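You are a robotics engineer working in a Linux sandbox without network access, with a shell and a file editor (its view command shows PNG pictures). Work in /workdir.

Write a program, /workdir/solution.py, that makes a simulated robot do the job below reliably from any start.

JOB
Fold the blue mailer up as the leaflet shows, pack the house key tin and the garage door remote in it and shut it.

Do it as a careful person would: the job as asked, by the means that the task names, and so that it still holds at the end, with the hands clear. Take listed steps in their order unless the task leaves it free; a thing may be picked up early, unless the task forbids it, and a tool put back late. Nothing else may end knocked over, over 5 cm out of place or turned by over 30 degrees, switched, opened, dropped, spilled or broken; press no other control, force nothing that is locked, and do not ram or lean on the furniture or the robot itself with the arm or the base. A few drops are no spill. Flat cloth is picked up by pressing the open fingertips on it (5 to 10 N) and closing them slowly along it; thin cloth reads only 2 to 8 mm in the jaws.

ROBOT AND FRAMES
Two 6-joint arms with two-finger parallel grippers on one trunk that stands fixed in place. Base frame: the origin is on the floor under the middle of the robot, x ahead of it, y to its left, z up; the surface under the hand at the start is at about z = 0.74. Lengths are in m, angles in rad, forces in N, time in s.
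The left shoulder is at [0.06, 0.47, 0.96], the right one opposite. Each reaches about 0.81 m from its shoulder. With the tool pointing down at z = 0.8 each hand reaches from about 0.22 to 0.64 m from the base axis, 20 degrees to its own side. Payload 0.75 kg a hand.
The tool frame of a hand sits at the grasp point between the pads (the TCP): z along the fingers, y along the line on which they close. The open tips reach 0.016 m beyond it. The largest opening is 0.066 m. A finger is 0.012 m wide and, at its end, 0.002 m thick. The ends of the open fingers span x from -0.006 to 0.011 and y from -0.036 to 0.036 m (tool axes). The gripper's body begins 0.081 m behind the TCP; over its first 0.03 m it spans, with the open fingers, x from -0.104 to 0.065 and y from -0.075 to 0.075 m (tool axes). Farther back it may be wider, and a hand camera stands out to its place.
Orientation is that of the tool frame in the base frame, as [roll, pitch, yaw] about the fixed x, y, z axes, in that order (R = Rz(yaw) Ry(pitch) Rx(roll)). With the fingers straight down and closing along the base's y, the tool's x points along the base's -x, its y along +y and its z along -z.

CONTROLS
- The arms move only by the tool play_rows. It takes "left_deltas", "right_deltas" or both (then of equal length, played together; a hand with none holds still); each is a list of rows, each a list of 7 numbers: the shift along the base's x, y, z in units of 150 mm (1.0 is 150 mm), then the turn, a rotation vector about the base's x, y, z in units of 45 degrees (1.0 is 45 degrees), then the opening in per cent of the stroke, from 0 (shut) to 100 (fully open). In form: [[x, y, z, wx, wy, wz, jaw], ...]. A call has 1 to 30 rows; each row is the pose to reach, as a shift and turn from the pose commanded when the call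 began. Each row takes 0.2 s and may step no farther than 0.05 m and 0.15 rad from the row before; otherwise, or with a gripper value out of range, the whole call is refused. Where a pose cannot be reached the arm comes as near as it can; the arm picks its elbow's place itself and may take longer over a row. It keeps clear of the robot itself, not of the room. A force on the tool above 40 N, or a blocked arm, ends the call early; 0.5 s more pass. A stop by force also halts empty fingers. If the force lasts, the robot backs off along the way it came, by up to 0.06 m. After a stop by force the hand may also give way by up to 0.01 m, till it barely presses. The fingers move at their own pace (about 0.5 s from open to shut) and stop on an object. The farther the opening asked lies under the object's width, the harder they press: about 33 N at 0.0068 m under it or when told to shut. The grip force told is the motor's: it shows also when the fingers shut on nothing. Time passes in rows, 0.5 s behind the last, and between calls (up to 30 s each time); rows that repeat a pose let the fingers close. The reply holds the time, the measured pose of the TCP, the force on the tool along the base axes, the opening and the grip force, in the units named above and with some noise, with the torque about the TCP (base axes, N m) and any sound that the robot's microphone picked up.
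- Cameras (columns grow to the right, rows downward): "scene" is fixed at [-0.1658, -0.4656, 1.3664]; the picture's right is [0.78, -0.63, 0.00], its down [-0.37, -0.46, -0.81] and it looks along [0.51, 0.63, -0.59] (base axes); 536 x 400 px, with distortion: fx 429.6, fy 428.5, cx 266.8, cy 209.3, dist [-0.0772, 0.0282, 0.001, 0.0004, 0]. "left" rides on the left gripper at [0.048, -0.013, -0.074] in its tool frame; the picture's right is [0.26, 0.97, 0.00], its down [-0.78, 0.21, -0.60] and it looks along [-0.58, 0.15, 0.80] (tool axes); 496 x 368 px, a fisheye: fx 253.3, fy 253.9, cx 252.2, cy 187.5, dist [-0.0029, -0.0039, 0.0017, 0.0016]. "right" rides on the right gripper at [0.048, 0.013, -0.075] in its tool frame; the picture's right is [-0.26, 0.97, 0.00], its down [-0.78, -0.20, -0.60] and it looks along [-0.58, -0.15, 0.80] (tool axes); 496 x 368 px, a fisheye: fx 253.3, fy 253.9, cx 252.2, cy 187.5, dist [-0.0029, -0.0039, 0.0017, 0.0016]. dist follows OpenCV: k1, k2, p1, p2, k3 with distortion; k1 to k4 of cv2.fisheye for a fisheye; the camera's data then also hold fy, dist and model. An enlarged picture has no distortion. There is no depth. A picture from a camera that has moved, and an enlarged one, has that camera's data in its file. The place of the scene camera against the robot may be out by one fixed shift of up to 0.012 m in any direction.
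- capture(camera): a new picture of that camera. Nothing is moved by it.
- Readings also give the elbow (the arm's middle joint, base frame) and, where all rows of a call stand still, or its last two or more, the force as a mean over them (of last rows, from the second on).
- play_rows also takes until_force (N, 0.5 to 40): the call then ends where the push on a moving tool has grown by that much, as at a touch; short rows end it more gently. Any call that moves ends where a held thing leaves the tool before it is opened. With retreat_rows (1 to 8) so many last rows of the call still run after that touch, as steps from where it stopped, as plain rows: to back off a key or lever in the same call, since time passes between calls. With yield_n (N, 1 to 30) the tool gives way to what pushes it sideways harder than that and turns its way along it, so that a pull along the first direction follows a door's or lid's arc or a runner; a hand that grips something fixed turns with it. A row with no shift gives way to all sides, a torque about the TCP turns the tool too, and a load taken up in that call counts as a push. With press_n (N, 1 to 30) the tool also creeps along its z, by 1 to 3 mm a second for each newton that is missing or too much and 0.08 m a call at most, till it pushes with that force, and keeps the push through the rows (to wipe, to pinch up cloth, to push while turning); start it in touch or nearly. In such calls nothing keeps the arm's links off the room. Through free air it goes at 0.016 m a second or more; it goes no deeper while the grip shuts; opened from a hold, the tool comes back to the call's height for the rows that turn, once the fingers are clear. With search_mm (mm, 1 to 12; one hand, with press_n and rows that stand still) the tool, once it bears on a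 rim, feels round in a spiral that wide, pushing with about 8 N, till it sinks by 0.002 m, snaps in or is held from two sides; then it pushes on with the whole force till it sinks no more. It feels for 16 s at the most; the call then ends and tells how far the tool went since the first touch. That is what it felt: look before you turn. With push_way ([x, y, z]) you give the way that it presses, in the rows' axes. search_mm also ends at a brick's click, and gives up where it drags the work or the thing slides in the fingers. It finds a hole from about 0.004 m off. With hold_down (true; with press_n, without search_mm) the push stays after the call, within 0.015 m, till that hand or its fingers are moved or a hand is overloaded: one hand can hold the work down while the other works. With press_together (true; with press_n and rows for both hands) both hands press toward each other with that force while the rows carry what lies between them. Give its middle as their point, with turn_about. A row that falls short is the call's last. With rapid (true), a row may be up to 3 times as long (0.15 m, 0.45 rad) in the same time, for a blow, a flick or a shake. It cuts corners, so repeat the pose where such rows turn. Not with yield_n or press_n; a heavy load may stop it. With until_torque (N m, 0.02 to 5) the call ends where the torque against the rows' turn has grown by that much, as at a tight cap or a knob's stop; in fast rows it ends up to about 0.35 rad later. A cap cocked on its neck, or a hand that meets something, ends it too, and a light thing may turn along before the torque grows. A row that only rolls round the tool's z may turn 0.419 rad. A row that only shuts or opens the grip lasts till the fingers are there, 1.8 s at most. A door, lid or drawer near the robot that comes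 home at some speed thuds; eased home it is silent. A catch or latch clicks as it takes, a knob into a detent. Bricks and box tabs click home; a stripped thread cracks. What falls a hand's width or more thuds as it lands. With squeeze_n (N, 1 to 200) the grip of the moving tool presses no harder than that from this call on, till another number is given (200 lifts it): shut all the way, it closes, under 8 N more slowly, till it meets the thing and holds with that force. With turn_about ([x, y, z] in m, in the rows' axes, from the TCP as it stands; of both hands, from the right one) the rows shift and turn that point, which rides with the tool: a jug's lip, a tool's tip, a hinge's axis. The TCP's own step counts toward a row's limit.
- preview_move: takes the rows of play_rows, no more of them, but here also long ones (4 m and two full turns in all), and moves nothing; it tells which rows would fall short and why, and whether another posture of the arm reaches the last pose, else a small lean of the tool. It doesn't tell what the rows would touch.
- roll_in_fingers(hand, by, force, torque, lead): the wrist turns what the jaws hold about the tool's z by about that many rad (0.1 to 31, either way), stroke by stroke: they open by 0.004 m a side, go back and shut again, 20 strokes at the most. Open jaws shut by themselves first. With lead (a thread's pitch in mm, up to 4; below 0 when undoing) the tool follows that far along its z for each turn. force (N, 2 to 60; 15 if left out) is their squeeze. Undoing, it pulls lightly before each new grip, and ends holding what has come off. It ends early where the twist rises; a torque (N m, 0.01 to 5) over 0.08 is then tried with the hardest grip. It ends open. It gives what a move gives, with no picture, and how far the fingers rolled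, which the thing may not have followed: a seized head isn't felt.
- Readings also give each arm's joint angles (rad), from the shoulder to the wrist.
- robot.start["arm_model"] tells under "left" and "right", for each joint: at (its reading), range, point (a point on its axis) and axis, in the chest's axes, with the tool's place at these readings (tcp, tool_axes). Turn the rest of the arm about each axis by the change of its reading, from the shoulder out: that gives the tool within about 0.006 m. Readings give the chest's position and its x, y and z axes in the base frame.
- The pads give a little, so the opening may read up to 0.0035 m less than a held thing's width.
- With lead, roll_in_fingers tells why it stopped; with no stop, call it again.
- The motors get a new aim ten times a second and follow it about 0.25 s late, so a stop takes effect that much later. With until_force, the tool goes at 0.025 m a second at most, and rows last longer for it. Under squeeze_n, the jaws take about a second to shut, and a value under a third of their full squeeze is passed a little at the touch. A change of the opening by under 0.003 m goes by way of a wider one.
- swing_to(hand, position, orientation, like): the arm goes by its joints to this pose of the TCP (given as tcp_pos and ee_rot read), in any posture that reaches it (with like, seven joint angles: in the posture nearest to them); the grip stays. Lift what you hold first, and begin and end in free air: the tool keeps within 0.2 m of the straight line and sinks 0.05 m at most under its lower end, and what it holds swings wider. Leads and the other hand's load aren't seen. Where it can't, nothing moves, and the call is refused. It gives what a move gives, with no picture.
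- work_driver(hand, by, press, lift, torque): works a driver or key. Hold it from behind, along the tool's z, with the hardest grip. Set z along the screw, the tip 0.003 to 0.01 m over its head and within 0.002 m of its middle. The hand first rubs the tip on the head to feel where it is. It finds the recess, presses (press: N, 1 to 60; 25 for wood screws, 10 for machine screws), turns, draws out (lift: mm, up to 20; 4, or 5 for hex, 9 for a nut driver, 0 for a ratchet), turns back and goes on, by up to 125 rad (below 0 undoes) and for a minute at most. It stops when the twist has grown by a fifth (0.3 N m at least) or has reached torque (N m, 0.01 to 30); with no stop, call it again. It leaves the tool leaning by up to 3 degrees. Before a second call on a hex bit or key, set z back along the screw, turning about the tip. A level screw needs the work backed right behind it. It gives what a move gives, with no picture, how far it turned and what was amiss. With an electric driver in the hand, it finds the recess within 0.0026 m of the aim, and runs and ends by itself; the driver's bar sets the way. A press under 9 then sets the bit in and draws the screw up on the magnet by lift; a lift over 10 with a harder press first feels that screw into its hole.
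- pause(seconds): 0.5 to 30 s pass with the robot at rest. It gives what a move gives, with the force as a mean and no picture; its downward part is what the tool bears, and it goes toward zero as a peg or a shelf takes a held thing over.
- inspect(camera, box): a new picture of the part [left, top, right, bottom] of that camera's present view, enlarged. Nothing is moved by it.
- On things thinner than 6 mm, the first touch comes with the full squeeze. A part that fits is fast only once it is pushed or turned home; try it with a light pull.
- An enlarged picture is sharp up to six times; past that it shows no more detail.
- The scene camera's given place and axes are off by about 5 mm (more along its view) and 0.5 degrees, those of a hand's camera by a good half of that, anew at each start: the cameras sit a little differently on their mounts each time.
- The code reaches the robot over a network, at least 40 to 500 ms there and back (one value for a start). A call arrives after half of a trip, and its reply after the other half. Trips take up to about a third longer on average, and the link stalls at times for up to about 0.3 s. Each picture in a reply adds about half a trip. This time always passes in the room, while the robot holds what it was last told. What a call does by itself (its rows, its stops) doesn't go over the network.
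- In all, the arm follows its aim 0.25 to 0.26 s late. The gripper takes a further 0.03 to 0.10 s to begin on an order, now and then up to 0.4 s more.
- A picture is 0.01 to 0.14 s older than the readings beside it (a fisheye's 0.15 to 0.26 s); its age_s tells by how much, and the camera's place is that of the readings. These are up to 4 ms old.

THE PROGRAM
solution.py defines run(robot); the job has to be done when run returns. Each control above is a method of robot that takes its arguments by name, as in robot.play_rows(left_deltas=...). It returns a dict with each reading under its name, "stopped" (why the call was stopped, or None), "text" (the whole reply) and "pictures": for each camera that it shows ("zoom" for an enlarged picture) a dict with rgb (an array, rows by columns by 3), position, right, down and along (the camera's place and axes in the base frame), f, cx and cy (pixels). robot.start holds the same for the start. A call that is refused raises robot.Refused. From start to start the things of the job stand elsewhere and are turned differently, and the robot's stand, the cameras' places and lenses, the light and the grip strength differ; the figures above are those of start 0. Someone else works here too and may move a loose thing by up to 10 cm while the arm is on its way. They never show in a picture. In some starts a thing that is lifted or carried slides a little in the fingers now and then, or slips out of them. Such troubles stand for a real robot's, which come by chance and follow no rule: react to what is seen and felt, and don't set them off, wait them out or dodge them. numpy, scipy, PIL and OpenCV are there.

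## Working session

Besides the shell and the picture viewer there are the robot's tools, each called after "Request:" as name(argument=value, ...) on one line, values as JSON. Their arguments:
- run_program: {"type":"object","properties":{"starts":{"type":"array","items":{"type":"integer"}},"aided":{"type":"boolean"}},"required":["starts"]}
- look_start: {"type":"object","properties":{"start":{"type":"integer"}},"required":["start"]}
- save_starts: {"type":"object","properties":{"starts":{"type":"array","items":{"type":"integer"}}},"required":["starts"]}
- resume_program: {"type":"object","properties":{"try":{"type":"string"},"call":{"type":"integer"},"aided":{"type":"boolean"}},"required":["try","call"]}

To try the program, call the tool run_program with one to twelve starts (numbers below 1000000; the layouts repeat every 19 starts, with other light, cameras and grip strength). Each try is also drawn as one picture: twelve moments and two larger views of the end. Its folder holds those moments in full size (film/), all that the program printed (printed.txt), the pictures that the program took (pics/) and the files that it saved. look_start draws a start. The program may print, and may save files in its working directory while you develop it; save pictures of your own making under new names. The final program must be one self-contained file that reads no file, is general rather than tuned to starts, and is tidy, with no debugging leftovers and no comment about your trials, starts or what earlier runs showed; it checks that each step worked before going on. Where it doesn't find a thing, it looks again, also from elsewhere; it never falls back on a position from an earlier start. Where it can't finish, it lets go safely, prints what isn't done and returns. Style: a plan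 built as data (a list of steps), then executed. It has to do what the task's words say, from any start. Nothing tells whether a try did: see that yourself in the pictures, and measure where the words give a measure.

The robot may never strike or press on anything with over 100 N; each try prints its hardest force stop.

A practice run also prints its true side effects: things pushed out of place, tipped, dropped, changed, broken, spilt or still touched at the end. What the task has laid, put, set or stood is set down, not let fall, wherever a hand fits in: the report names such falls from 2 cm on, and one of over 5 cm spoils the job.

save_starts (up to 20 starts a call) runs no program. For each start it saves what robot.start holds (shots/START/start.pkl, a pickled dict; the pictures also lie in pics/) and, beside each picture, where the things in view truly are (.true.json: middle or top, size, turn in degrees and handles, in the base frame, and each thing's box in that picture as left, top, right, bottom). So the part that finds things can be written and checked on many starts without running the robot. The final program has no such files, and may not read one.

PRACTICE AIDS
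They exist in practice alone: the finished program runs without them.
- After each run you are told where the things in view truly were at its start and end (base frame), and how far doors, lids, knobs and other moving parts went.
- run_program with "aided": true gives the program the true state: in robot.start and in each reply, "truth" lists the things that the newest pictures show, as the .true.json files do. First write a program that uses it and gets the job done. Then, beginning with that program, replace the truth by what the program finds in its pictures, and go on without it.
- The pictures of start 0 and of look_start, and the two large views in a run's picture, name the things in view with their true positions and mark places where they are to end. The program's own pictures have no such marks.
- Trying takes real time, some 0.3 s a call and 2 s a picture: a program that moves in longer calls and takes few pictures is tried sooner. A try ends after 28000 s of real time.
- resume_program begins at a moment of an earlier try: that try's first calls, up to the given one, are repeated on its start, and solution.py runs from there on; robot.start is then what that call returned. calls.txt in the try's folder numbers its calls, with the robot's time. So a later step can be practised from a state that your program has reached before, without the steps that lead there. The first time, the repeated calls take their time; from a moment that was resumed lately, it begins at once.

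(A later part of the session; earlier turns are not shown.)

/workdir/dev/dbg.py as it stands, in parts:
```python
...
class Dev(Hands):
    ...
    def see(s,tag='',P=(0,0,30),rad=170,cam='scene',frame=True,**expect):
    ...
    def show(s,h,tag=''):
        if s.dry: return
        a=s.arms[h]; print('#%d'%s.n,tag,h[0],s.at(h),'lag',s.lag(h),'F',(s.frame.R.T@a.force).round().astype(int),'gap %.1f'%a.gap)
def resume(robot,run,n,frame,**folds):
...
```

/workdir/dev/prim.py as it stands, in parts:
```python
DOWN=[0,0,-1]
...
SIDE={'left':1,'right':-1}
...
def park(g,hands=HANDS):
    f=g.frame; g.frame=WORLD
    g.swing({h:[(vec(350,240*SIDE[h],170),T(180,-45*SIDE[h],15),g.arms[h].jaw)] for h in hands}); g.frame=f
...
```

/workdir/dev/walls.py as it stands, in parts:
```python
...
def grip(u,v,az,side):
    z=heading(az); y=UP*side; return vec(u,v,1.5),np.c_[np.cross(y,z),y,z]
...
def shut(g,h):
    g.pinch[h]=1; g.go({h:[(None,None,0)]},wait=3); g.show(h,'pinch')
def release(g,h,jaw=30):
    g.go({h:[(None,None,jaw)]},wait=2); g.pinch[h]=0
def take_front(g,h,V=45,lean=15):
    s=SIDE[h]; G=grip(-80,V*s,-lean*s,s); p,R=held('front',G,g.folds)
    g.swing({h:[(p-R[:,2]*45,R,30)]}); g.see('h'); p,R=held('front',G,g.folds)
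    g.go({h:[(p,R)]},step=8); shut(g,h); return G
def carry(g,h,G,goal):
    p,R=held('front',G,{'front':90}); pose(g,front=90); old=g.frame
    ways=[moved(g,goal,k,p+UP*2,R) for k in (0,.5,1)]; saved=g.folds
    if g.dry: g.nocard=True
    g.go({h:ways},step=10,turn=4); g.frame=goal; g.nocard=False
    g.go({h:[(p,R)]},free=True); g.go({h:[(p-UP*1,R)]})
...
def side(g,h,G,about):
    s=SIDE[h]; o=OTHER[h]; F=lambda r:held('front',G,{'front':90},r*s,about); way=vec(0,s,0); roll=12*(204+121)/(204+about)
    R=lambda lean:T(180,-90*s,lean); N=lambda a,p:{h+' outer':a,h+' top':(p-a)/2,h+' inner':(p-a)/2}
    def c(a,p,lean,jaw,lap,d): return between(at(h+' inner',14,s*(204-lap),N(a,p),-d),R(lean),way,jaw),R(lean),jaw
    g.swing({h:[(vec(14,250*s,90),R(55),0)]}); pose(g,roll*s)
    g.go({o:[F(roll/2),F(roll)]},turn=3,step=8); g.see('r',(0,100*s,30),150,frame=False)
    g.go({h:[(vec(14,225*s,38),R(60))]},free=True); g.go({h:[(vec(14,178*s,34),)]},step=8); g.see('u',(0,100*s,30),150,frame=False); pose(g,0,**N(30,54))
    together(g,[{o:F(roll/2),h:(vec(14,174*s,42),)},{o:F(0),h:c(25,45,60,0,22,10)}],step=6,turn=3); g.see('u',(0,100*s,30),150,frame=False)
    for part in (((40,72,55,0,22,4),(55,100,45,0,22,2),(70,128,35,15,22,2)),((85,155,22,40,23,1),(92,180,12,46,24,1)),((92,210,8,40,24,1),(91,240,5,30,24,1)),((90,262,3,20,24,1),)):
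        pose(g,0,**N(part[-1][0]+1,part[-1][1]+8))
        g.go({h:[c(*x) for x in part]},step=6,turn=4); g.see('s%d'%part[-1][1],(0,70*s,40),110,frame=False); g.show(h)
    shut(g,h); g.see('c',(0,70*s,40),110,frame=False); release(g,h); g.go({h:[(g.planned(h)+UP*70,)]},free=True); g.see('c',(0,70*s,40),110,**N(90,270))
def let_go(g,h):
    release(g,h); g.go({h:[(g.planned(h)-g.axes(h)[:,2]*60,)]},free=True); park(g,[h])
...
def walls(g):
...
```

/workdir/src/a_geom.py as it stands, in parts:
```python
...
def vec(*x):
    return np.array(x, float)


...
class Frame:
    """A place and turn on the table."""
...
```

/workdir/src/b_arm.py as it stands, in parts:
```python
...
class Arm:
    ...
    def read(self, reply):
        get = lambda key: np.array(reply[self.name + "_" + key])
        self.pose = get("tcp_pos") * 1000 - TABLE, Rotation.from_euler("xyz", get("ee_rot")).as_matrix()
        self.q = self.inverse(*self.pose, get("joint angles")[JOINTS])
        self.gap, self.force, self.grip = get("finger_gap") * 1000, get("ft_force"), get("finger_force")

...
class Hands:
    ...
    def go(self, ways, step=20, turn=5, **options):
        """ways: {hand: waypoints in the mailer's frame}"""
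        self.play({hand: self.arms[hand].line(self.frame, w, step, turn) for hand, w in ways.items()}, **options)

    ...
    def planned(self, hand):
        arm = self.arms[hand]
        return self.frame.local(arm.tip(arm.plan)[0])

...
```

View /workdir/pics/m0.png

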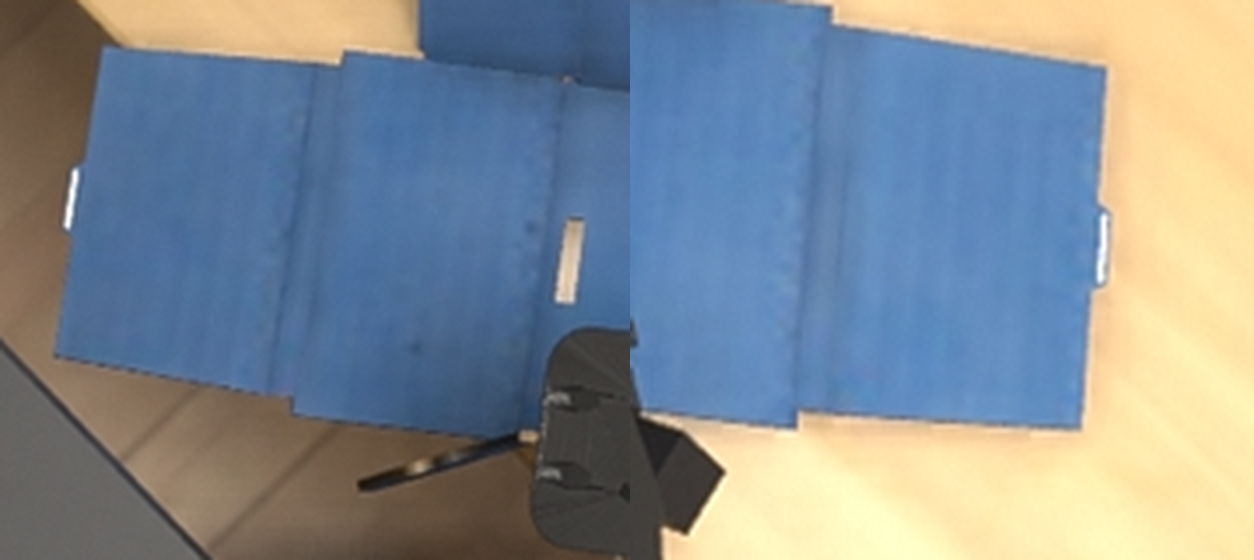

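```bash
cd /workdir && python3 - <<'E'
s=open('/workdir/dev/walls.py').read()
s=s.replace("((92,210,8,40,24,1),(91,240,5,30,24,1)),((90,262,3,20,24,1),)):","((92,210,6,42,22,1),(91,235,0,36,20,1),(90,250,-4,26,17,1))):")
s=s.replace("    shut(g,h); g.see('c',(0,70*s,40),110,frame=False); release(g,h)","""    shut(g,h); p=vec(14,77.5*s,g.planned(h)[2])
    for lean in (4,10,15,0,-5,0):
        g.go({h:[(p,R(lean))]},turn=3,wait=1); g.see('c%d'%lean,(0,70*s,40),110,frame=False); g.show(h)
    release(g,h)""")
open('/workdir/dev/walls.py','w').write(s)
E
cat > dev/t.py <<'E'
def run(robot):
    g=resume(robot,56,112,(382,-9,11),front=90,back=65,lid=-43); g.arms['left'].jaw=0; g.arms['right'].jaw=0; g.pinch['left']=1; g.see('s',rad=140)
    print(g.folds); G=grip(-80,45,-15,1); side(g,'right',G,121)
E
./mk dev/prim.py dev/walls.py dev/t.py && python3 dev/dry.py 2>&1 | tail | cut -c1-150
```

```text
{'front': 90, 'back': 65, 'lid': -43}
#8 side:552 (8 rows)  l.d405/r.wrist=-3@8
#9 shut:500 (4 rows)  l.d405/r.wrist=-3@1
#10 side:555 (4 rows)  l.d405/r.wrist=-3@1
#13 side:555 (7 rows)  l.d405/r.wrist=2@7
#14 side:555 (3 rows)  l.d405/r.wrist=-3@3
#15 side:555 (3 rows)  l.d405/r.wrist=-4@1
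#16 release:502 (3 rows)  l.d405/r.wrist=1@1
#17 side:556 (4 rows)  l.d405/r.bar=1@3
time 33 s, 17 calls
```

Request:
resume_program(try="runs/056_start11", call=112, aided=true)

```text
start 11: the program ran to its end; ended at 242 s after 31 calls; force stops 0; side effects: keybox front is still touched; picture: runs/057_start11/film.png
truly, at the start (base frame, m): blue mailer middle [0.37, 0.053, 0.741], turned -97.0 degrees; house key tin middle [0.443, 0.358, 0.748], turned 157.0 degrees; blue mailer inside top [0.373, 0.052, 0.743], turned -97.0 degrees; garage door remote middle [0.381, -0.262, 0.748], turned -5.0 degrees; blue mailer right wall top middle [0.353, -0.091, 0.741], turned to -0.0 degrees (shut 90.0, open 0.0); blue mailer right outer wall middle [0.356, -0.059, 0.741], turned to -0.0 degrees (shut 90.0, open 0.0); blue mailer right inner wall middle [0.349, -0.122, 0.741], turned to -0.0 degrees (shut 90.0, open 0.0); blue mailer right front ear middle [0.284, -0.038, 0.741], turned to -0.0 degrees (shut 90.0, open 0.0); blue mailer right back ear middle [0.431, -0.055, 0.741], turned to 0.0 degrees (shut 90.0, open 0.0); blue mailer front wall middle [0.295, 0.062, 0.741], turned to 0.0 degrees (shut 90.0, open 0.0); blue mailer back wall middle [0.445, 0.044, 0.741], turned to -0.0 degrees (shut 90.0, open 0.0); blue mailer right lid wing middle [0.507, -0.057, 0.741], turned to 0.0 degrees (shut 90.0, open 0.0); blue mailer lid middle [0.518, 0.035, 0.741], turned to -0.0 degrees (shut 90.0, open 0.0); blue mailer left front ear middle [0.308, 0.161, 0.741], turned to -0.0 degrees (shut 90.0, open 0.0); blue mailer left outer wall middle [0.383, 0.164, 0.741], turned to -0.0 degrees (shut 90.0, open 0.0); blue mailer left wall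 top middle [0.387, 0.197, 0.741], turned to -0.0 degrees (shut 90.0, open 0.0)
truly, at the end (base frame, m): blue mailer middle [0.388, -0.006, 0.742], turned -78.0 degrees; house key tin middle [0.443, 0.358, 0.748], turned 157.0 degrees; blue mailer inside top [0.392, -0.005, 0.743], turned -78.0 degrees; garage door remote middle [0.381, -0.262, 0.748], turned -5.0 degrees; blue mailer right wall top middle [0.404, -0.084, 0.801], turned to 71.4 degrees (shut 90.0, open 0.0); blue mailer left front ear middle [0.344, 0.073, 0.77], turned to 71.9 degrees (shut 90.0, open 0.0); blue mailer front wall middle [0.343, -0.015, 0.77], turned to 89.5 degrees (shut 90.0, open 0.0); blue mailer right inner wall middle [0.404, -0.081, 0.773], turned to 107.5 degrees (shut 90.0, open 0.0); blue mailer right outer wall middle [0.405, -0.087, 0.771], turned to 89.8 degrees (shut 90.0, open 0.0); blue mailer right back ear middle [0.443, -0.076, 0.775], turned to 89.3 degrees (shut 90.0, open 0.0); blue mailer right front ear middle [0.378, -0.089, 0.769], turned to 89.4 degrees (shut 90.0, open 0.0); blue mailer left outer wall middle [0.366, 0.105, 0.742], turned to 0.9 degrees (shut 90.0, open 0.0); blue mailer left back ear middle [0.411, 0.086, 0.775], turned to 73.8 degrees (shut 90.0, open 0.0); blue mailer right lid wing middle [0.517, -0.074, 0.81], turned to 1.1 degrees (shut 90.0, open 0.0); blue mailer back wall middle [0.446, 0.006, 0.768], turned to 65.8 degrees (shut 90.0, open 0.0); blue mailer left wall top middle [0.359, 0.136, 0.743], turned to 1.2 degrees (shut 90.0, open 0.0)
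truly, parts that move: blue mailer right wall top turns from 90 (shut) to 0 (open) degrees: -0 at the start, -0 to 96.7 on the way, 71.4 at the end; blue mailer right outer wall turns from 90 (shut) to 0 (open) degrees: -0 at the start, -2 to 90.4 on the way, 89.8 at the end; blue mailer right inner wall turns from 90 (shut) to 0 (open) degrees: -0 at the start, -0 to 122.8 on the way, 107.5 at the end; blue mailer right front ear turns from 90 (shut) to 0 (open) degrees: -0 at the start, -95.4 to 145.9 on the way, 89.4 at the end; blue mailer right back ear turns from 90 (shut) to 0 (open) degrees: 0 at the start, -19.6 to 137.4 on the way, 89.3 at the end; blue mailer front wall turns from 90 (shut) to 0 (open) degrees: 0 at the start, -1.9 to 156.1 on the way, 89.5 at the end; blue mailer back wall turns from 90 (shut) to 0 (open) degrees: -0 at the start, -0.1 to 146.3 on the way, 65.8 at the end; blue mailer right lid wing turns from 90 (shut) to 0 (open) degrees: 0 at the start, 0 to 1.3 on the way, 1.1 at the end
#113 01s back=66 @382,-9,11
{'base': 0, 'left front ear': 72.0, 'front': 90.3, 'right top': 1.1, 'right front ear': 75.0, 'right inner': 1.1, 'right outer': 0.6, 'right back ear': 70.4, 'left outer': 0.2, 'left back ear': 73.8, 'back': 66.4, 'left top': 0.8, 'right wing': 1.1, 'lid': -43}
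#116 02r front=89 LI=2 LO=7 LT=2 LW=1 @387,1,11 tilt 11
#119 03u  @387,1,11 tilt 11
#121 04u LO=1 LT=1 RI=10 RO=20 RT=11 @390,-3,12 tilt 1
#123 05s128 RBE=86 RFE=89 RI=5 RO=83 RT=8 @389,-3,12
#123  r [ 15.4 -92.9  87. ] lag [ 1.4 -2.7 -0.4] F [-4 -2  1] gap 14.9
#125 06s180 RBE=89 RI=10 RO=90 RT=74 @389,-3,12
#125  r [ 15.  -71.4  60.2] lag [ 1.  -4.4 -1.9] F [-3 -3  3] gap 46.3
#127 07s250 RI=64 RT=97 @388,-4,11
#127  r [ 12.2 -73.   26.6] lag [-1.8  1.   0.3] F [-5 -2  4] gap 26.3
#128 pinch r [ 13.9 -76.1  26.8] lag [-0.1 -2.1  0.6] F [-4 -3  6] gap 8.6
#130 08c4 RI=120 RO=90 RT=60 @389,-4,12
#130  r [ 13.3 -75.6  26.8] lag [-0.7  1.9  0.5] F [6 7 0] gap 8.6
#132 09c10 RI=120 RT=58 @389,-5,11
#132  r [ 12.5 -75.9  26.7] lag [-1.5  1.6  0.4] F [7 8 2] gap 10.7
#134 10c15 RI=123 RT=50 @389,-5,11
#134  r [ 12.2 -75.1  27.1] lag [-1.8  2.4  0.8] F [6 7 3] gap 13.1
#136 11c0 RI=108 RT=72 @388,-6,11
#136  r [ 12.3 -78.   26.1] lag [-1.7 -0.5 -0.2] F [-6 -3  5] gap 8.0
#138 12c-5 RI=102 RT=78 @388,-6,12
#138  r [ 12.4 -78.   25.8] lag [-1.6 -0.5 -0.4] F [-6 -4  3] gap 8.8
#140 13c0 RI=108 RT=72 @388,-6,12
#140  r [ 12.5 -77.7  26. ] lag [-1.5 -0.2 -0.3] F [1 3 6] gap 7.8
#143 14c RI=108 @388,-6,12
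```

```bash
cd /workdir
python3 - <<'E'
s=open('/workdir/dev/walls.py').read()
a=s.index("    shut(g,h); p=vec(14,77.5*s"); b=s.index("def let_go")
s=s[:a]+'''    shut(g,h); release(g,h); g.go({h:[(vec(14,79*s,80),R(10))]},free=True); g.see('c',(0,70*s,40),110,**N(90,270))
    g.go({h:[(vec(8,77*s,72),R(10),0)]},wait=2,free=True); g.go({h:[(vec(8,77*s,65),)]})
    for f in (10,22):
        g.go({h:[(None,)]},wait=9,press_n=f,push_way=DOWN,free=True); g.see('p',(0,70*s,40),110); g.show(h)
    g.go({h:[(vec(14,100*s,110),)]},free=True); g.see('p',(0,70*s,40),110)
'''+s[b:]
s=s.replace("g.see('u',(0,100*s,30),150,frame=False)","pass").replace("; g.see('r',(0,100*s,30),150,frame=False)","").replace("110,frame=False); g.show(h)\n    shut","110,frame=False)\n    shut")
open('/workdir/dev/walls.py','w').write(s)
E
cat > dev/t.py <<'E'
def run(robot):
    g=resume(robot,56,112,(382,-9,11),front=90,back=65,lid=-43); g.arms['left'].jaw=0; g.arms['right'].jaw=0; g.pinch['left']=1; g.see('s',rad=140)
    G=grip(-80,45,-15,1); side(g,'right',G,121); park(g,['right'])
    let_go(g,'left'); G=take_front(g,'right'); carry(g,'right',G,Frame(375,10,-10)); g.see('m'); side(g,'left',G,84); park(g,['left']); let_go(g,'right'); g.see('end',rad=130)
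E
./mk dev/prim.py dev/walls.py dev/t.py && python3 dev/dry.py 2>&1 | tail | cut -c1-150
```

```text
#34 side:552 (8 rows)  l.bar/r.d405=2@3 l.wrist/r.d405=-2@7
#35 shut:500 (4 rows)  l.wrist/r.d405=-2@1
#36 release:502 (3 rows)  l.wrist/r.d405=-2@1
#37 side:553 (3 rows)  l.wrist/r.d405=1@1
#38 side:554 (3 rows)  l.bar/r.d405=4@3
#39 side:554 (1 rows)  l.bar/r.d405=1@1
#40 side:556 (10 rows)  l.bar/r.d405=1@1
#41 side:556 (10 rows)  l.bar/r.d405=1@7
#42 side:557 (3 rows)  l.bar/r.d405=1@1
time 91 s, 46 calls
```

Request:
resume_program(try="runs/056_start11", call=112, aided=true)

```text
start 11: the program ran to its end; ended at 305 s after 64 calls; force stops 0; side effects: none; picture: runs/058_start11/film.png
truly, at the start (base frame, m): blue mailer middle [0.37, 0.053, 0.741], turned -97.0 degrees; house key tin middle [0.443, 0.358, 0.748], turned 157.0 degrees; blue mailer inside top [0.373, 0.052, 0.743], turned -97.0 degrees; garage door remote middle [0.381, -0.262, 0.748], turned -5.0 degrees; blue mailer right wall top middle [0.353, -0.091, 0.741], turned to -0.0 degrees (shut 90.0, open 0.0); blue mailer right outer wall middle [0.356, -0.059, 0.741], turned to -0.0 degrees (shut 90.0, open 0.0); blue mailer right inner wall middle [0.349, -0.122, 0.741], turned to -0.0 degrees (shut 90.0, open 0.0); blue mailer right front ear middle [0.284, -0.038, 0.741], turned to -0.0 degrees (shut 90.0, open 0.0); blue mailer right back ear middle [0.431, -0.055, 0.741], turned to 0.0 degrees (shut 90.0, open 0.0); blue mailer front wall middle [0.295, 0.062, 0.741], turned to 0.0 degrees (shut 90.0, open 0.0); blue mailer back wall middle [0.445, 0.044, 0.741], turned to -0.0 degrees (shut 90.0, open 0.0); blue mailer right lid wing middle [0.507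, -0.057, 0.741], turned to 0.0 degrees (shut 90.0, open 0.0); blue mailer lid middle [0.518, 0.035, 0.741], turned to -0.0 degrees (shut 90.0, open 0.0); blue mailer left front ear middle [0.308, 0.161, 0.741], turned to -0.0 degrees (shut 90.0, open 0.0); blue mailer left outer wall middle [0.383, 0.164, 0.741], turned to -0.0 degrees (shut 90.0, open 0.0); blue mailer left wall top middle [0.387, 0.197, 0.741], turned to -0.0 degrees (shut 90.0, open 0.0)
truly, at the end (base frame, m): blue mailer middle [0.378, 0.013, 0.741], turned -100.0 degrees; house key tin middle [0.443, 0.358, 0.748], turned 157.0 degrees; blue mailer inside top [0.382, 0.012, 0.743], turned -100.0 degrees; garage door remote middle [0.381, -0.262, 0.748], turned -5.0 degrees; blue mailer left inner wall middle [0.397, 0.119, 0.801], turned to 54.9 degrees (shut 90.0, open 0.0); blue mailer left wall top middle [0.401, 0.14, 0.78], turned to 50.0 degrees (shut 90.0, open 0.0); blue mailer right wall top middle [0.356, -0.113, 0.782], turned to 48.8 degrees (shut 90.0, open 0.0); blue mailer right inner wall middle [0.36, -0.091, 0.801], turned to 56.9 degrees (shut 90.0, open 0.0); blue mailer left front ear middle [0.365, 0.101, 0.77], turned to 78.8 degrees (shut 90.0, open 0.0); blue mailer left outer wall middle [0.397, 0.118, 0.759], turned to 37.6 degrees (shut 90.0, open 0.0); blue mailer right lid wing middle [0.468, -0.097, 0.814], turned to 1.0 degrees (shut 90.0, open 0.0); blue mailer right outer wall middle [0.36, -0.091, 0.76], turned to 39.1 degrees (shut 90.0, open 0.0); blue mailer left back ear middle [0.434, 0.094, 0.773], turned to 60.6 degrees (shut 90.0, open 0.0); blue mailer right back ear middle [0.402, -0.082, 0.773], turned to 61.9 degrees (shut 90.0, open 0.0);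 blue mailer right front ear middle [0.335, -0.064, 0.77], turned to 79.3 degrees (shut 90.0, open 0.0); blue mailer left lid wing middle [0.501, 0.085, 0.814], turned to 1.0 degrees (shut 90.0, open 0.0)
truly, parts that move: blue mailer right wall top turns from 90 (shut) to 0 (open) degrees: -0 at the start, -0 to 96.7 on the way, 48.8 at the end; blue mailer right outer wall turns from 90 (shut) to 0 (open) degrees: -0 at the start, -0 to 90.4 on the way, 39.1 at the end; blue mailer right inner wall turns from 90 (shut) to 0 (open) degrees: -0 at the start, -0 to 111.8 on the way, 56.9 at the end; blue mailer right front ear turns from 90 (shut) to 0 (open) degrees: -0 at the start, -0 to 89.9 on the way, 79.3 at the end; blue mailer right back ear turns from 90 (shut) to 0 (open) degrees: 0 at the start, 0 to 106.2 on the way, 61.9 at the end; blue mailer front wall turns from 90 (shut) to 0 (open) degrees: 0 at the start, 0 to 90.3 on the way, 86 at the end; blue mailer back wall turns from 90 (shut) to 0 (open) degrees: -0 at the start, -0 to 69.4 on the way, 69.4 at the end; blue mailer right lid wing turns from 90 (shut) to 0 (open) degrees: 0 at the start, 0 to 1.1 on the way, 1 at the end
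#113 01s back=66 @382,-9,11
#120 02s128 front=89 RBE=85 RFE=88 RI=5 RO=82 RT=9 @389,-3,12
#122 03s180 RBE=89 RI=10 RO=89 RT=75 @389,-3,12
#124 04s250 RI=64 RT=97 @388,-3,12
#125 pinch r [ 13.9 -75.3  27.3] lag [-0.1 -1.4  1. ] F [-3 -2  9] gap 8.5
#128 05c RBE=70 RFE=85 RI=58 RO=50 RT=52 @388,-5,11
#132 06p back=64 RBE=81 RI=74 RO=55 RT=46 @388,-5,11
#132  r [  8.7 -68.1  61.1] lag [0. 0. 0.] F [ 0  1 12] gap 0.0
#134 07p RBE=106 RFE=87 RI=80 RO=68 RT=38 @388,-5,11
#134  r [  8.4 -55.4  57.5] lag [0. 0. 0.] F [-5  7 20] gap 0.0
#136 08p back=68 RBE=62 RFE=83 RI=58 RO=37 RT=49 @388,-5,11
#142 09h front=87 lid=-46 RFE=80 RO=39 @388,-5,11
#144 pinch r [-48.1 -46.3  33.7] lag [ 0.3 -1.3 -1.3] F [ 1  0 11] gap 1.8
#148 10m front=90 RFE=84 @377,12,-10
#155 11s128 LBE=88 LFE=89 LI=5 LO=86 LT=11 LW=1 @378,12,-10
#157 12s180 LBE=89 LI=11 LO=90 LT=71 @378,12,-10
#159 13s250 LI=60 LT=96 @378,13,-10
#160 pinch l [16.1 76.8 24.4] lag [ 2.1  2.8 -1.9] F [-4  7  7] gap 17.6
#163 14c LBE=74 LFE=85 LI=55 LO=50 LT=51 @378,13,-10
#167 15p back=66 LBE=86 LI=70 LO=51 @378,13,-10
#167  l [ 9.7 66.2 60.3] lag [0. 0. 0.] F [-1 -2 11] gap 0.0
#169 16p LBE=102 LFE=114 LI=84 LO=61 LT=36 @378,13,-10
#169  l [ 9.7 57.6 57.2] lag [0. 0. 0.] F [-7  0 23] gap 0.0
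#171 17p LBE=60 LFE=83 LI=55 LO=36 LT=50 @379,13,-10
#176 18end LFE=79 LO=38 RFE=79 @378,13,-10
```

```bash
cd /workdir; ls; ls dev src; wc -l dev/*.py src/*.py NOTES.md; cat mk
```

```text
NOTES.md
dev
mk
pics
runs
shots
solution.py
src
start0
dev:
dbg.py
dry.py
dry1.py
e1.py
e2.py
e3.py
e4.py
e5.py
e6.py
e7.py
e8.py
e9.py
fitplay.py
kin.py
lg.py
lib0.py
lib1.py
mont.py
ortho.py
p1.py
p2.py
p3.py
p4.py
pnp.py
pose.py
prim.py
q1.py
q2.py
q3.py
t.py
walls.py
walls_old.py
x.py

src:
a_geom.py
b_arm.py
    62 dev/dbg.py
    83 dev/dry.py
    21 dev/dry1.py
    14 dev/e1.py
    19 dev/e2.py
    21 dev/e3.py
    18 dev/e4.py
    21 dev/e5.py
    27 dev/e6.py
    20 dev/e7.py
    23 dev/e8.py
    12 dev/e9.py
    28 dev/fitplay.py
    50 dev/kin.py
    11 dev/lg.py
    69 dev/lib0.py
   121 dev/lib1.py
    11 dev/mont.py
    24 dev/ortho.py
    47 dev/p1.py
    40 dev/p2.py
    47 dev/p3.py
    12 dev/p4.py
    52 dev/pnp.py
    65 dev/pose.py
    66 dev/prim.py
    50 dev/q1.py
    37 dev/q2.py
    38 dev/q3.py
     4 dev/t.py
   131 dev/walls.py
    50 dev/walls_old.py
     1 dev/x.py
   141 src/a_geom.py
   180 src/b_arm.py
    57 NOTES.md
  1673 total
#!/bin/bash
# mk EXP... : build a development solution.py
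cd /workdir; cat src/a_geom.py src/b_arm.py dev/dbg.py "$@" > solution.py
```

```bash
cd /workdir; cat src/a_geom.py src/b_arm.py
```

```text
import cv2
import numpy as np
from scipy.ndimage import map_coordinates
from scipy.optimize import least_squares
from scipy.spatial.transform import Rotation

# Lengths are in mm and angles in degrees, except for joint angles (rad).
# World: the robot's base frame with z = 0 on the table.
# Mailer frame: origin under the middle of its base, u toward the lid, v to the left.
TABLE = np.array([0.0, 0.0, 740.0])
HANDS = ("left", "right")


class Trouble(Exception):
    """A step did not work."""


# ---------------------------------------------------------------- geometry

def vec(*x):
    return np.array(x, float)


def heading(az):
    return vec(np.cos(np.radians(az)), np.sin(np.radians(az)), 0)


def rodrigues(w):
    return cv2.Rodrigues(np.asarray(w, float))[0]


def rotvec(R):
    return Rotation.from_matrix(R).as_rotvec()


def spin(axis, angle):
    return rodrigues(np.asarray(axis, float) * np.radians(angle))


def rz(angle):
    return spin((0, 0, 1), angle)


def wrap(angle):
    return (angle + 180) % 360 - 180


def tool(face, *leans):
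    """Fingers down, hand camera on the side `face`; each (azimuth, angle) leans the tips that way."""
    R = rz(face) @ np.diag([1.0, -1.0, -1.0])
    for az, angle in leans:
        R = spin(heading(az - 90), angle) @ R
    return R


def between(tip, R, way, gap):
    """Where the middle between the fingertips is when the finger that closes along `way` is at `tip`."""
    return np.asarray(tip, float) + R[:, 1] * np.sign(R[:, 1] @ way) * gap / 2


# ---------------------------------------------------------------- the mailer

def mirrored(half):
    return half + [(u, -v) for u, v in half[::-1] if v]


def build_panels():
    """name: (parent, a point on its crease, the azimuth in which it lies from there, outline on the flat blank)"""
    panels = {
        "base": (None, (0, 0), 0, mirrored([(-46.5, 83.2), (46.5, 83.2)])),
        "front": ("base", (-46.5, 0), 180, mirrored(
            [(-93, 0), (-94.5, 5.5), (-98.5, 9.5), (-104.3, 11), (-104.3, 80.8), (-46.5, 80.8)])),
        "back": ("base", (46.5, 0), 0, mirrored([(46.5, 80.8), (104.4, 80.8)])),
        "lid": ("back", (104.4, 0), 0, mirrored([(104.4, 72), (194.4, 72)])),
        "flap": ("lid", (194.4, 0), 0, mirrored(
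            [(194.4, 67.3), (223.7, 67.3), (232, 65.4), (239.6, 61), (244.3, 53.7), (246, 45.5)])),
    }
    ear = [(102.3, 80.8), (101, 97.5), (86.5, 122.2), (53.5, 122.2), (49.7, 118), (49.7, 80.8)]
    sides = {
        "front ear": ("front", 80.8, [(-u, v) for u, v in ear]),
        "back ear": ("back", 80.8, ear),
        "outer": ("base", 83.2, [(-48, 83.2), (-48, 141.5), (48, 141.5), (48, 83.2)]),
        "top": ("%s outer", 141.5, [(-44.2, 141.5), (-44, 148.2), (44, 148.2), (44.2, 141.5)]),
        "inner": ("%s top", 148.2, [(-44, 148.2), (-41, 204), (41, 204), (44, 148.2)]),
        "wing": ("lid", 72, [(107.3, 72), (108.3, 80.7), (111.3, 88), (117, 96.4), (125, 104.7), (134, 113),
                             (144.7, 120.8), (170, 120.8), (187.3, 72)]),
    }
    for side, s in (("left", 1), ("right", -1)):
        for name, (parent, crease, outline) in sides.items():
            panels[side + " " + name] = (parent.replace("%s", side), (0, s * crease), 90 * s,
                                         [(u, s * v) for u, v in outline])
    return panels


PANELS = build_panels()
CARD = 3.0


def panel_poses(folds):
    """For each panel the turn and shift that take it from the flat blank to its folded place."""
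    poses = {"base": (np.eye(3), np.zeros(3))}
    for name, (parent, point, az, _) in PANELS.items():
        if parent:
            R, t = poses[parent]
            E, pivot = spin(heading(az - 90), folds.get(name, 0.0)), vec(*point, CARD / 2)
            poses[name] = (R @ E, t + R @ (pivot - E @ pivot))
    return poses


def on_arc(name, radius, angle, along):
    """The point of a panel at `radius` from its crease and `along` it, when only that crease is folded."""
    _, point, az, _ = PANELS[name]
    out, a = heading(az), np.radians(angle)
    return vec(*point, CARD / 2) + np.abs(heading(az + 90)) * along + radius * (out * np.cos(a) + vec(0, 0, np.sin(a)))


class Frame:
    """A place and turn on the table."""

    def __init__(self, x=0.0, y=0.0, yaw=0.0):
        self.origin, self.yaw, self.R = vec(x, y, 0), float(yaw), rz(yaw)

    def world(self, p):
        return np.asarray(p, float) @ self.R.T + self.origin

    def local(self, p):
        return (np.asarray(p, float) - self.origin) @ self.R


WORLD = Frame()

def hooked(name, radius, angle, along, R, lap):
    """Where a fingertip is that reaches `lap` under the edge of a panel, whichever of the two touches the other."""
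    edge = on_arc(name, radius, angle, along)
    inward = (on_arc(name, 0, angle, along) - edge) / radius
    outside = (on_arc(name, radius, angle - 1, along) - edge) / np.radians(radius)
    finger = R[:, 2] / np.hypot(R[:, 2] @ inward, R[:, 2] @ outside)
    return edge + outside * (CARD / 2 + lap * max(0, finger @ outside)) \
        + inward * lap * (finger @ inward if finger @ outside > 0 else 1)



# ---------------------------------------------------------------- the arms

JOINTS = [0, 1, 3, 4, 5, 6]
PLAY = np.radians([0.27, 1.1, 0.5, 0.4, 0.35, 0.3])   # how far friction keeps each joint behind its aim
TIP = 16.0
WIDE = 66.0


class Arm:
    """One arm: q is read, `plan` is where it should be, `aim` is what it was told, `bias` the encoders' error."""

    def __init__(self, name, start):
        model, chest = start["arm_model"][name], np.array(start["chest position"])
        self.name = name
        self.rest = np.array(model["at"])[JOINTS]
        self.limits = np.array(model["range"])[JOINTS]
        self.points = (np.array(model["point"])[JOINTS] + chest) * 1000 - TABLE
        self.axes = np.array([a / np.linalg.norm(a) for a in np.array(model["axis"])[JOINTS]])
        self.tcp = (np.array(model["tcp"]) + chest) * 1000 - TABLE
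        self.tool = Rotation.from_matrix(np.array(model["tool_axes"]).T).as_matrix()
        self.bias = np.zeros(6)
        self.read(start)
        self.plan, self.aim, self.jaw = self.q.copy(), self.q.copy(), min(WIDE, self.gap)

    def read(self, reply):
        get = lambda key: np.array(reply[self.name + "_" + key])
        self.pose = get("tcp_pos") * 1000 - TABLE, Rotation.from_euler("xyz", get("ee_rot")).as_matrix()
        self.q = self.inverse(*self.pose, get("joint angles")[JOINTS])
        self.gap, self.force, self.grip = get("finger_gap") * 1000, get("ft_force"), get("finger_force")

    def chain(self, q):
        R, t, axes, points = np.eye(3), np.zeros(3), [], []
        for axis, point, turn in zip(self.axes, self.points, q - self.rest):
            axes.append(R @ axis)
            points.append(R @ point + t)
            E = rodrigues(axis * turn)
            t, R = t + R @ (point - E @ point), R @ E
        return R @ self.tcp + t, R @ self.tool, np.array(axes), np.array(points)

    def forward(self, q):
        return self.chain(q)[:2]

    def inverse(self, p, R, seed):
        q = np.array(seed, float)
        for _ in range(60):
            at, turn, axes, points = self.chain(q)
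            J = np.r_[np.cross(axes, at - points).T / 1000, axes.T]
            error = np.r_[(p - at) / 1000, rotvec(R @ turn.T)]
            step = np.linalg.solve(J.T @ J + 1e-5 * np.eye(6), J.T @ error)
            q += step / max(1, abs(step).max() / 0.3)
            if abs(step).max() < 1e-5:
                break
        return q

    def tip(self, q=None):
        """The true place of the middle between the fingertips, and the tool's true axes."""
        p, R = self.forward((self.q if q is None else q) + self.bias)
        return p + R[:, 2] * TIP, R

    def solve(self, p, R, seed=None):
        """Joint readings for a tip pose: near `seed`, or else in the usual posture."""
        if seed is not None:
            q = self.inverse(p - R[:, 2] * TIP, R, seed + self.bias)
        else:
            way = p - R[:, 2] * 200 - self.points[0]
            q = self.inverse(p - R[:, 2] * TIP, R, vec(np.arctan2(way[1], way[0]), 0.6, 1.3, 0, 0.9, 0))
            if q[4] < 0:
                q[3:] = q[3] + np.pi, -q[4], q[5] + np.pi
            q = (q + np.pi) % (2 * np.pi) - np.pi
        q = q - self.bias
        if np.linalg.norm(self.tip(q)[0] - p) > 0.5 or (q < self.limits[:, 0] + 0.02).any() \
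                or (q > self.limits[:, 1] - 0.02).any():
            raise Trouble("the %s hand cannot reach %s (joints %s)" % (self.name, p.round(), np.degrees(q).round()))
        return q

    def line(self, frame, waypoints, step, turn):
        """Rows (joints, opening) along straight lines through (tip, axes, opening); None keeps a value."""
        q, jaw, rows = self.plan, self.jaw, []
        p, R = self.tip(q)
        for waypoint in waypoints:
            to, axes, opening = (*waypoint, None, None)[:3]
            p1 = p if to is None else frame.world(to)
            R1 = R if axes is None else frame.R @ axes
            jaw1 = jaw if opening is None else opening
            w = rotvec(R1 @ R.T)
            n = max(1, int(np.ceil(max(np.linalg.norm(p1 - p) / step, np.degrees(np.linalg.norm(w)) / turn))))
            for k in np.arange(1, n + 1) / n:
                q = self.solve(p + (p1 - p) * k, rodrigues(w * k) @ R, q)
                rows.append((q, jaw + (jaw1 - jaw) * k))
            p, R, jaw = p1, R1, jaw1
        return rows

    def swing(self, start, p, R, jaw):
        """Rows that go by the joints from `start` to a tip pose."""
        goal = self.solve(p, R)
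        for n in range(1, 200):
            path = [start + (goal - start) * k / n for k in range(n + 1)]
            poses = [self.forward(q) for q in path]
            if all(np.linalg.norm(b[0] - a[0]) < 32 and np.linalg.norm(rotvec(b[1] @ a[1].T)) < 0.11
                   for a, b in zip(poses, poses[1:])):
                return [(q, jaw) for q in path[1:]]


class Hands:
    """Moves both arms, leading each joint by its play."""

    def __init__(self, robot):
        self.robot, self.reply = robot, robot.start
        self.arms = {hand: Arm(hand, robot.start) for hand in HANDS}
        self.frame = WORLD
        self.heard = ""

    def take(self, reply):
        self.reply = reply
        self.heard += reply.get("text", "")
        for hand, arm in self.arms.items():
            if hand + "_tcp_pos" in reply:
                arm.read(reply)
        return reply

    def play(self, paths, wait=0, free=False, lead=6, **options):
        """Plays rows for one or both arms. After a `free` move the arms are taken to be where they were planned."""
        count = max(len(rows) for rows in paths.values()) + wait
        for first in range(0, count, 24):
            deltas = {}
            for hand, rows in paths.items():
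                arm = self.arms[hand]
                p0, R0 = arm.forward(arm.aim)
                deltas[hand + "_deltas"] = []
                for k in range(first, min(count, first + 24)):
                    q, arm.jaw = rows[min(k, len(rows) - 1)]
                    shift = np.clip((q - arm.plan) * lead, -0.7 * PLAY, 0.7 * PLAY)
                    arm.aim = q + np.clip(arm.aim - arm.plan + shift, -PLAY, PLAY)
                    arm.plan = q
                    p, R = arm.forward(arm.aim)
                    row = [*(p - p0) / 150, *rotvec(R @ R0.T) / (np.pi / 4), min(100, arm.jaw / WIDE * 100)]
                    deltas[hand + "_deltas"].append([float(x) for x in row])
            reply = self.take(self.robot.play_rows(**deltas, **options))
            if reply["stopped"]:
                for hand in paths:
                    arm = self.arms[hand]
                    arm.plan, arm.aim = arm.q.copy(), arm.q.copy()
                raise Trouble(reply["stopped"])
        if free:
            for hand in paths:
                arm = self.arms[hand]
                arm.aim, arm.plan = arm.aim + arm.q - arm.plan, arm.q.copy()

    def go(self, ways, step=20, turn=5, **options):
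        """ways: {hand: waypoints in the mailer's frame}"""
        self.play({hand: self.arms[hand].line(self.frame, w, step, turn) for hand, w in ways.items()}, **options)

    def swing(self, poses):
        """poses: {hand: tip poses (tip, axes, opening) in free air, taken in turn}"""
        paths = {}
        for hand, stops in poses.items():
            arm, rows = self.arms[hand], []
            for p, R, jaw in stops:
                rows += arm.swing(rows[-1][0] if rows else arm.plan, self.frame.world(p), self.frame.R @ R, jaw)
            paths[hand] = rows
        self.play(paths, free=True)

    def at(self, hand):
        return self.frame.local(self.arms[hand].tip()[0])

    def planned(self, hand):
        arm = self.arms[hand]
        return self.frame.local(arm.tip(arm.plan)[0])

    def axes(self, hand):
        return self.frame.R.T @ self.arms[hand].tip()[1]

    def lag(self, hand):
        """How far something holds the tip off its planned place."""
        return self.at(hand) - self.planned(hand)

    def pause(self, seconds):
        self.take(self.robot.pause(seconds=seconds))
```

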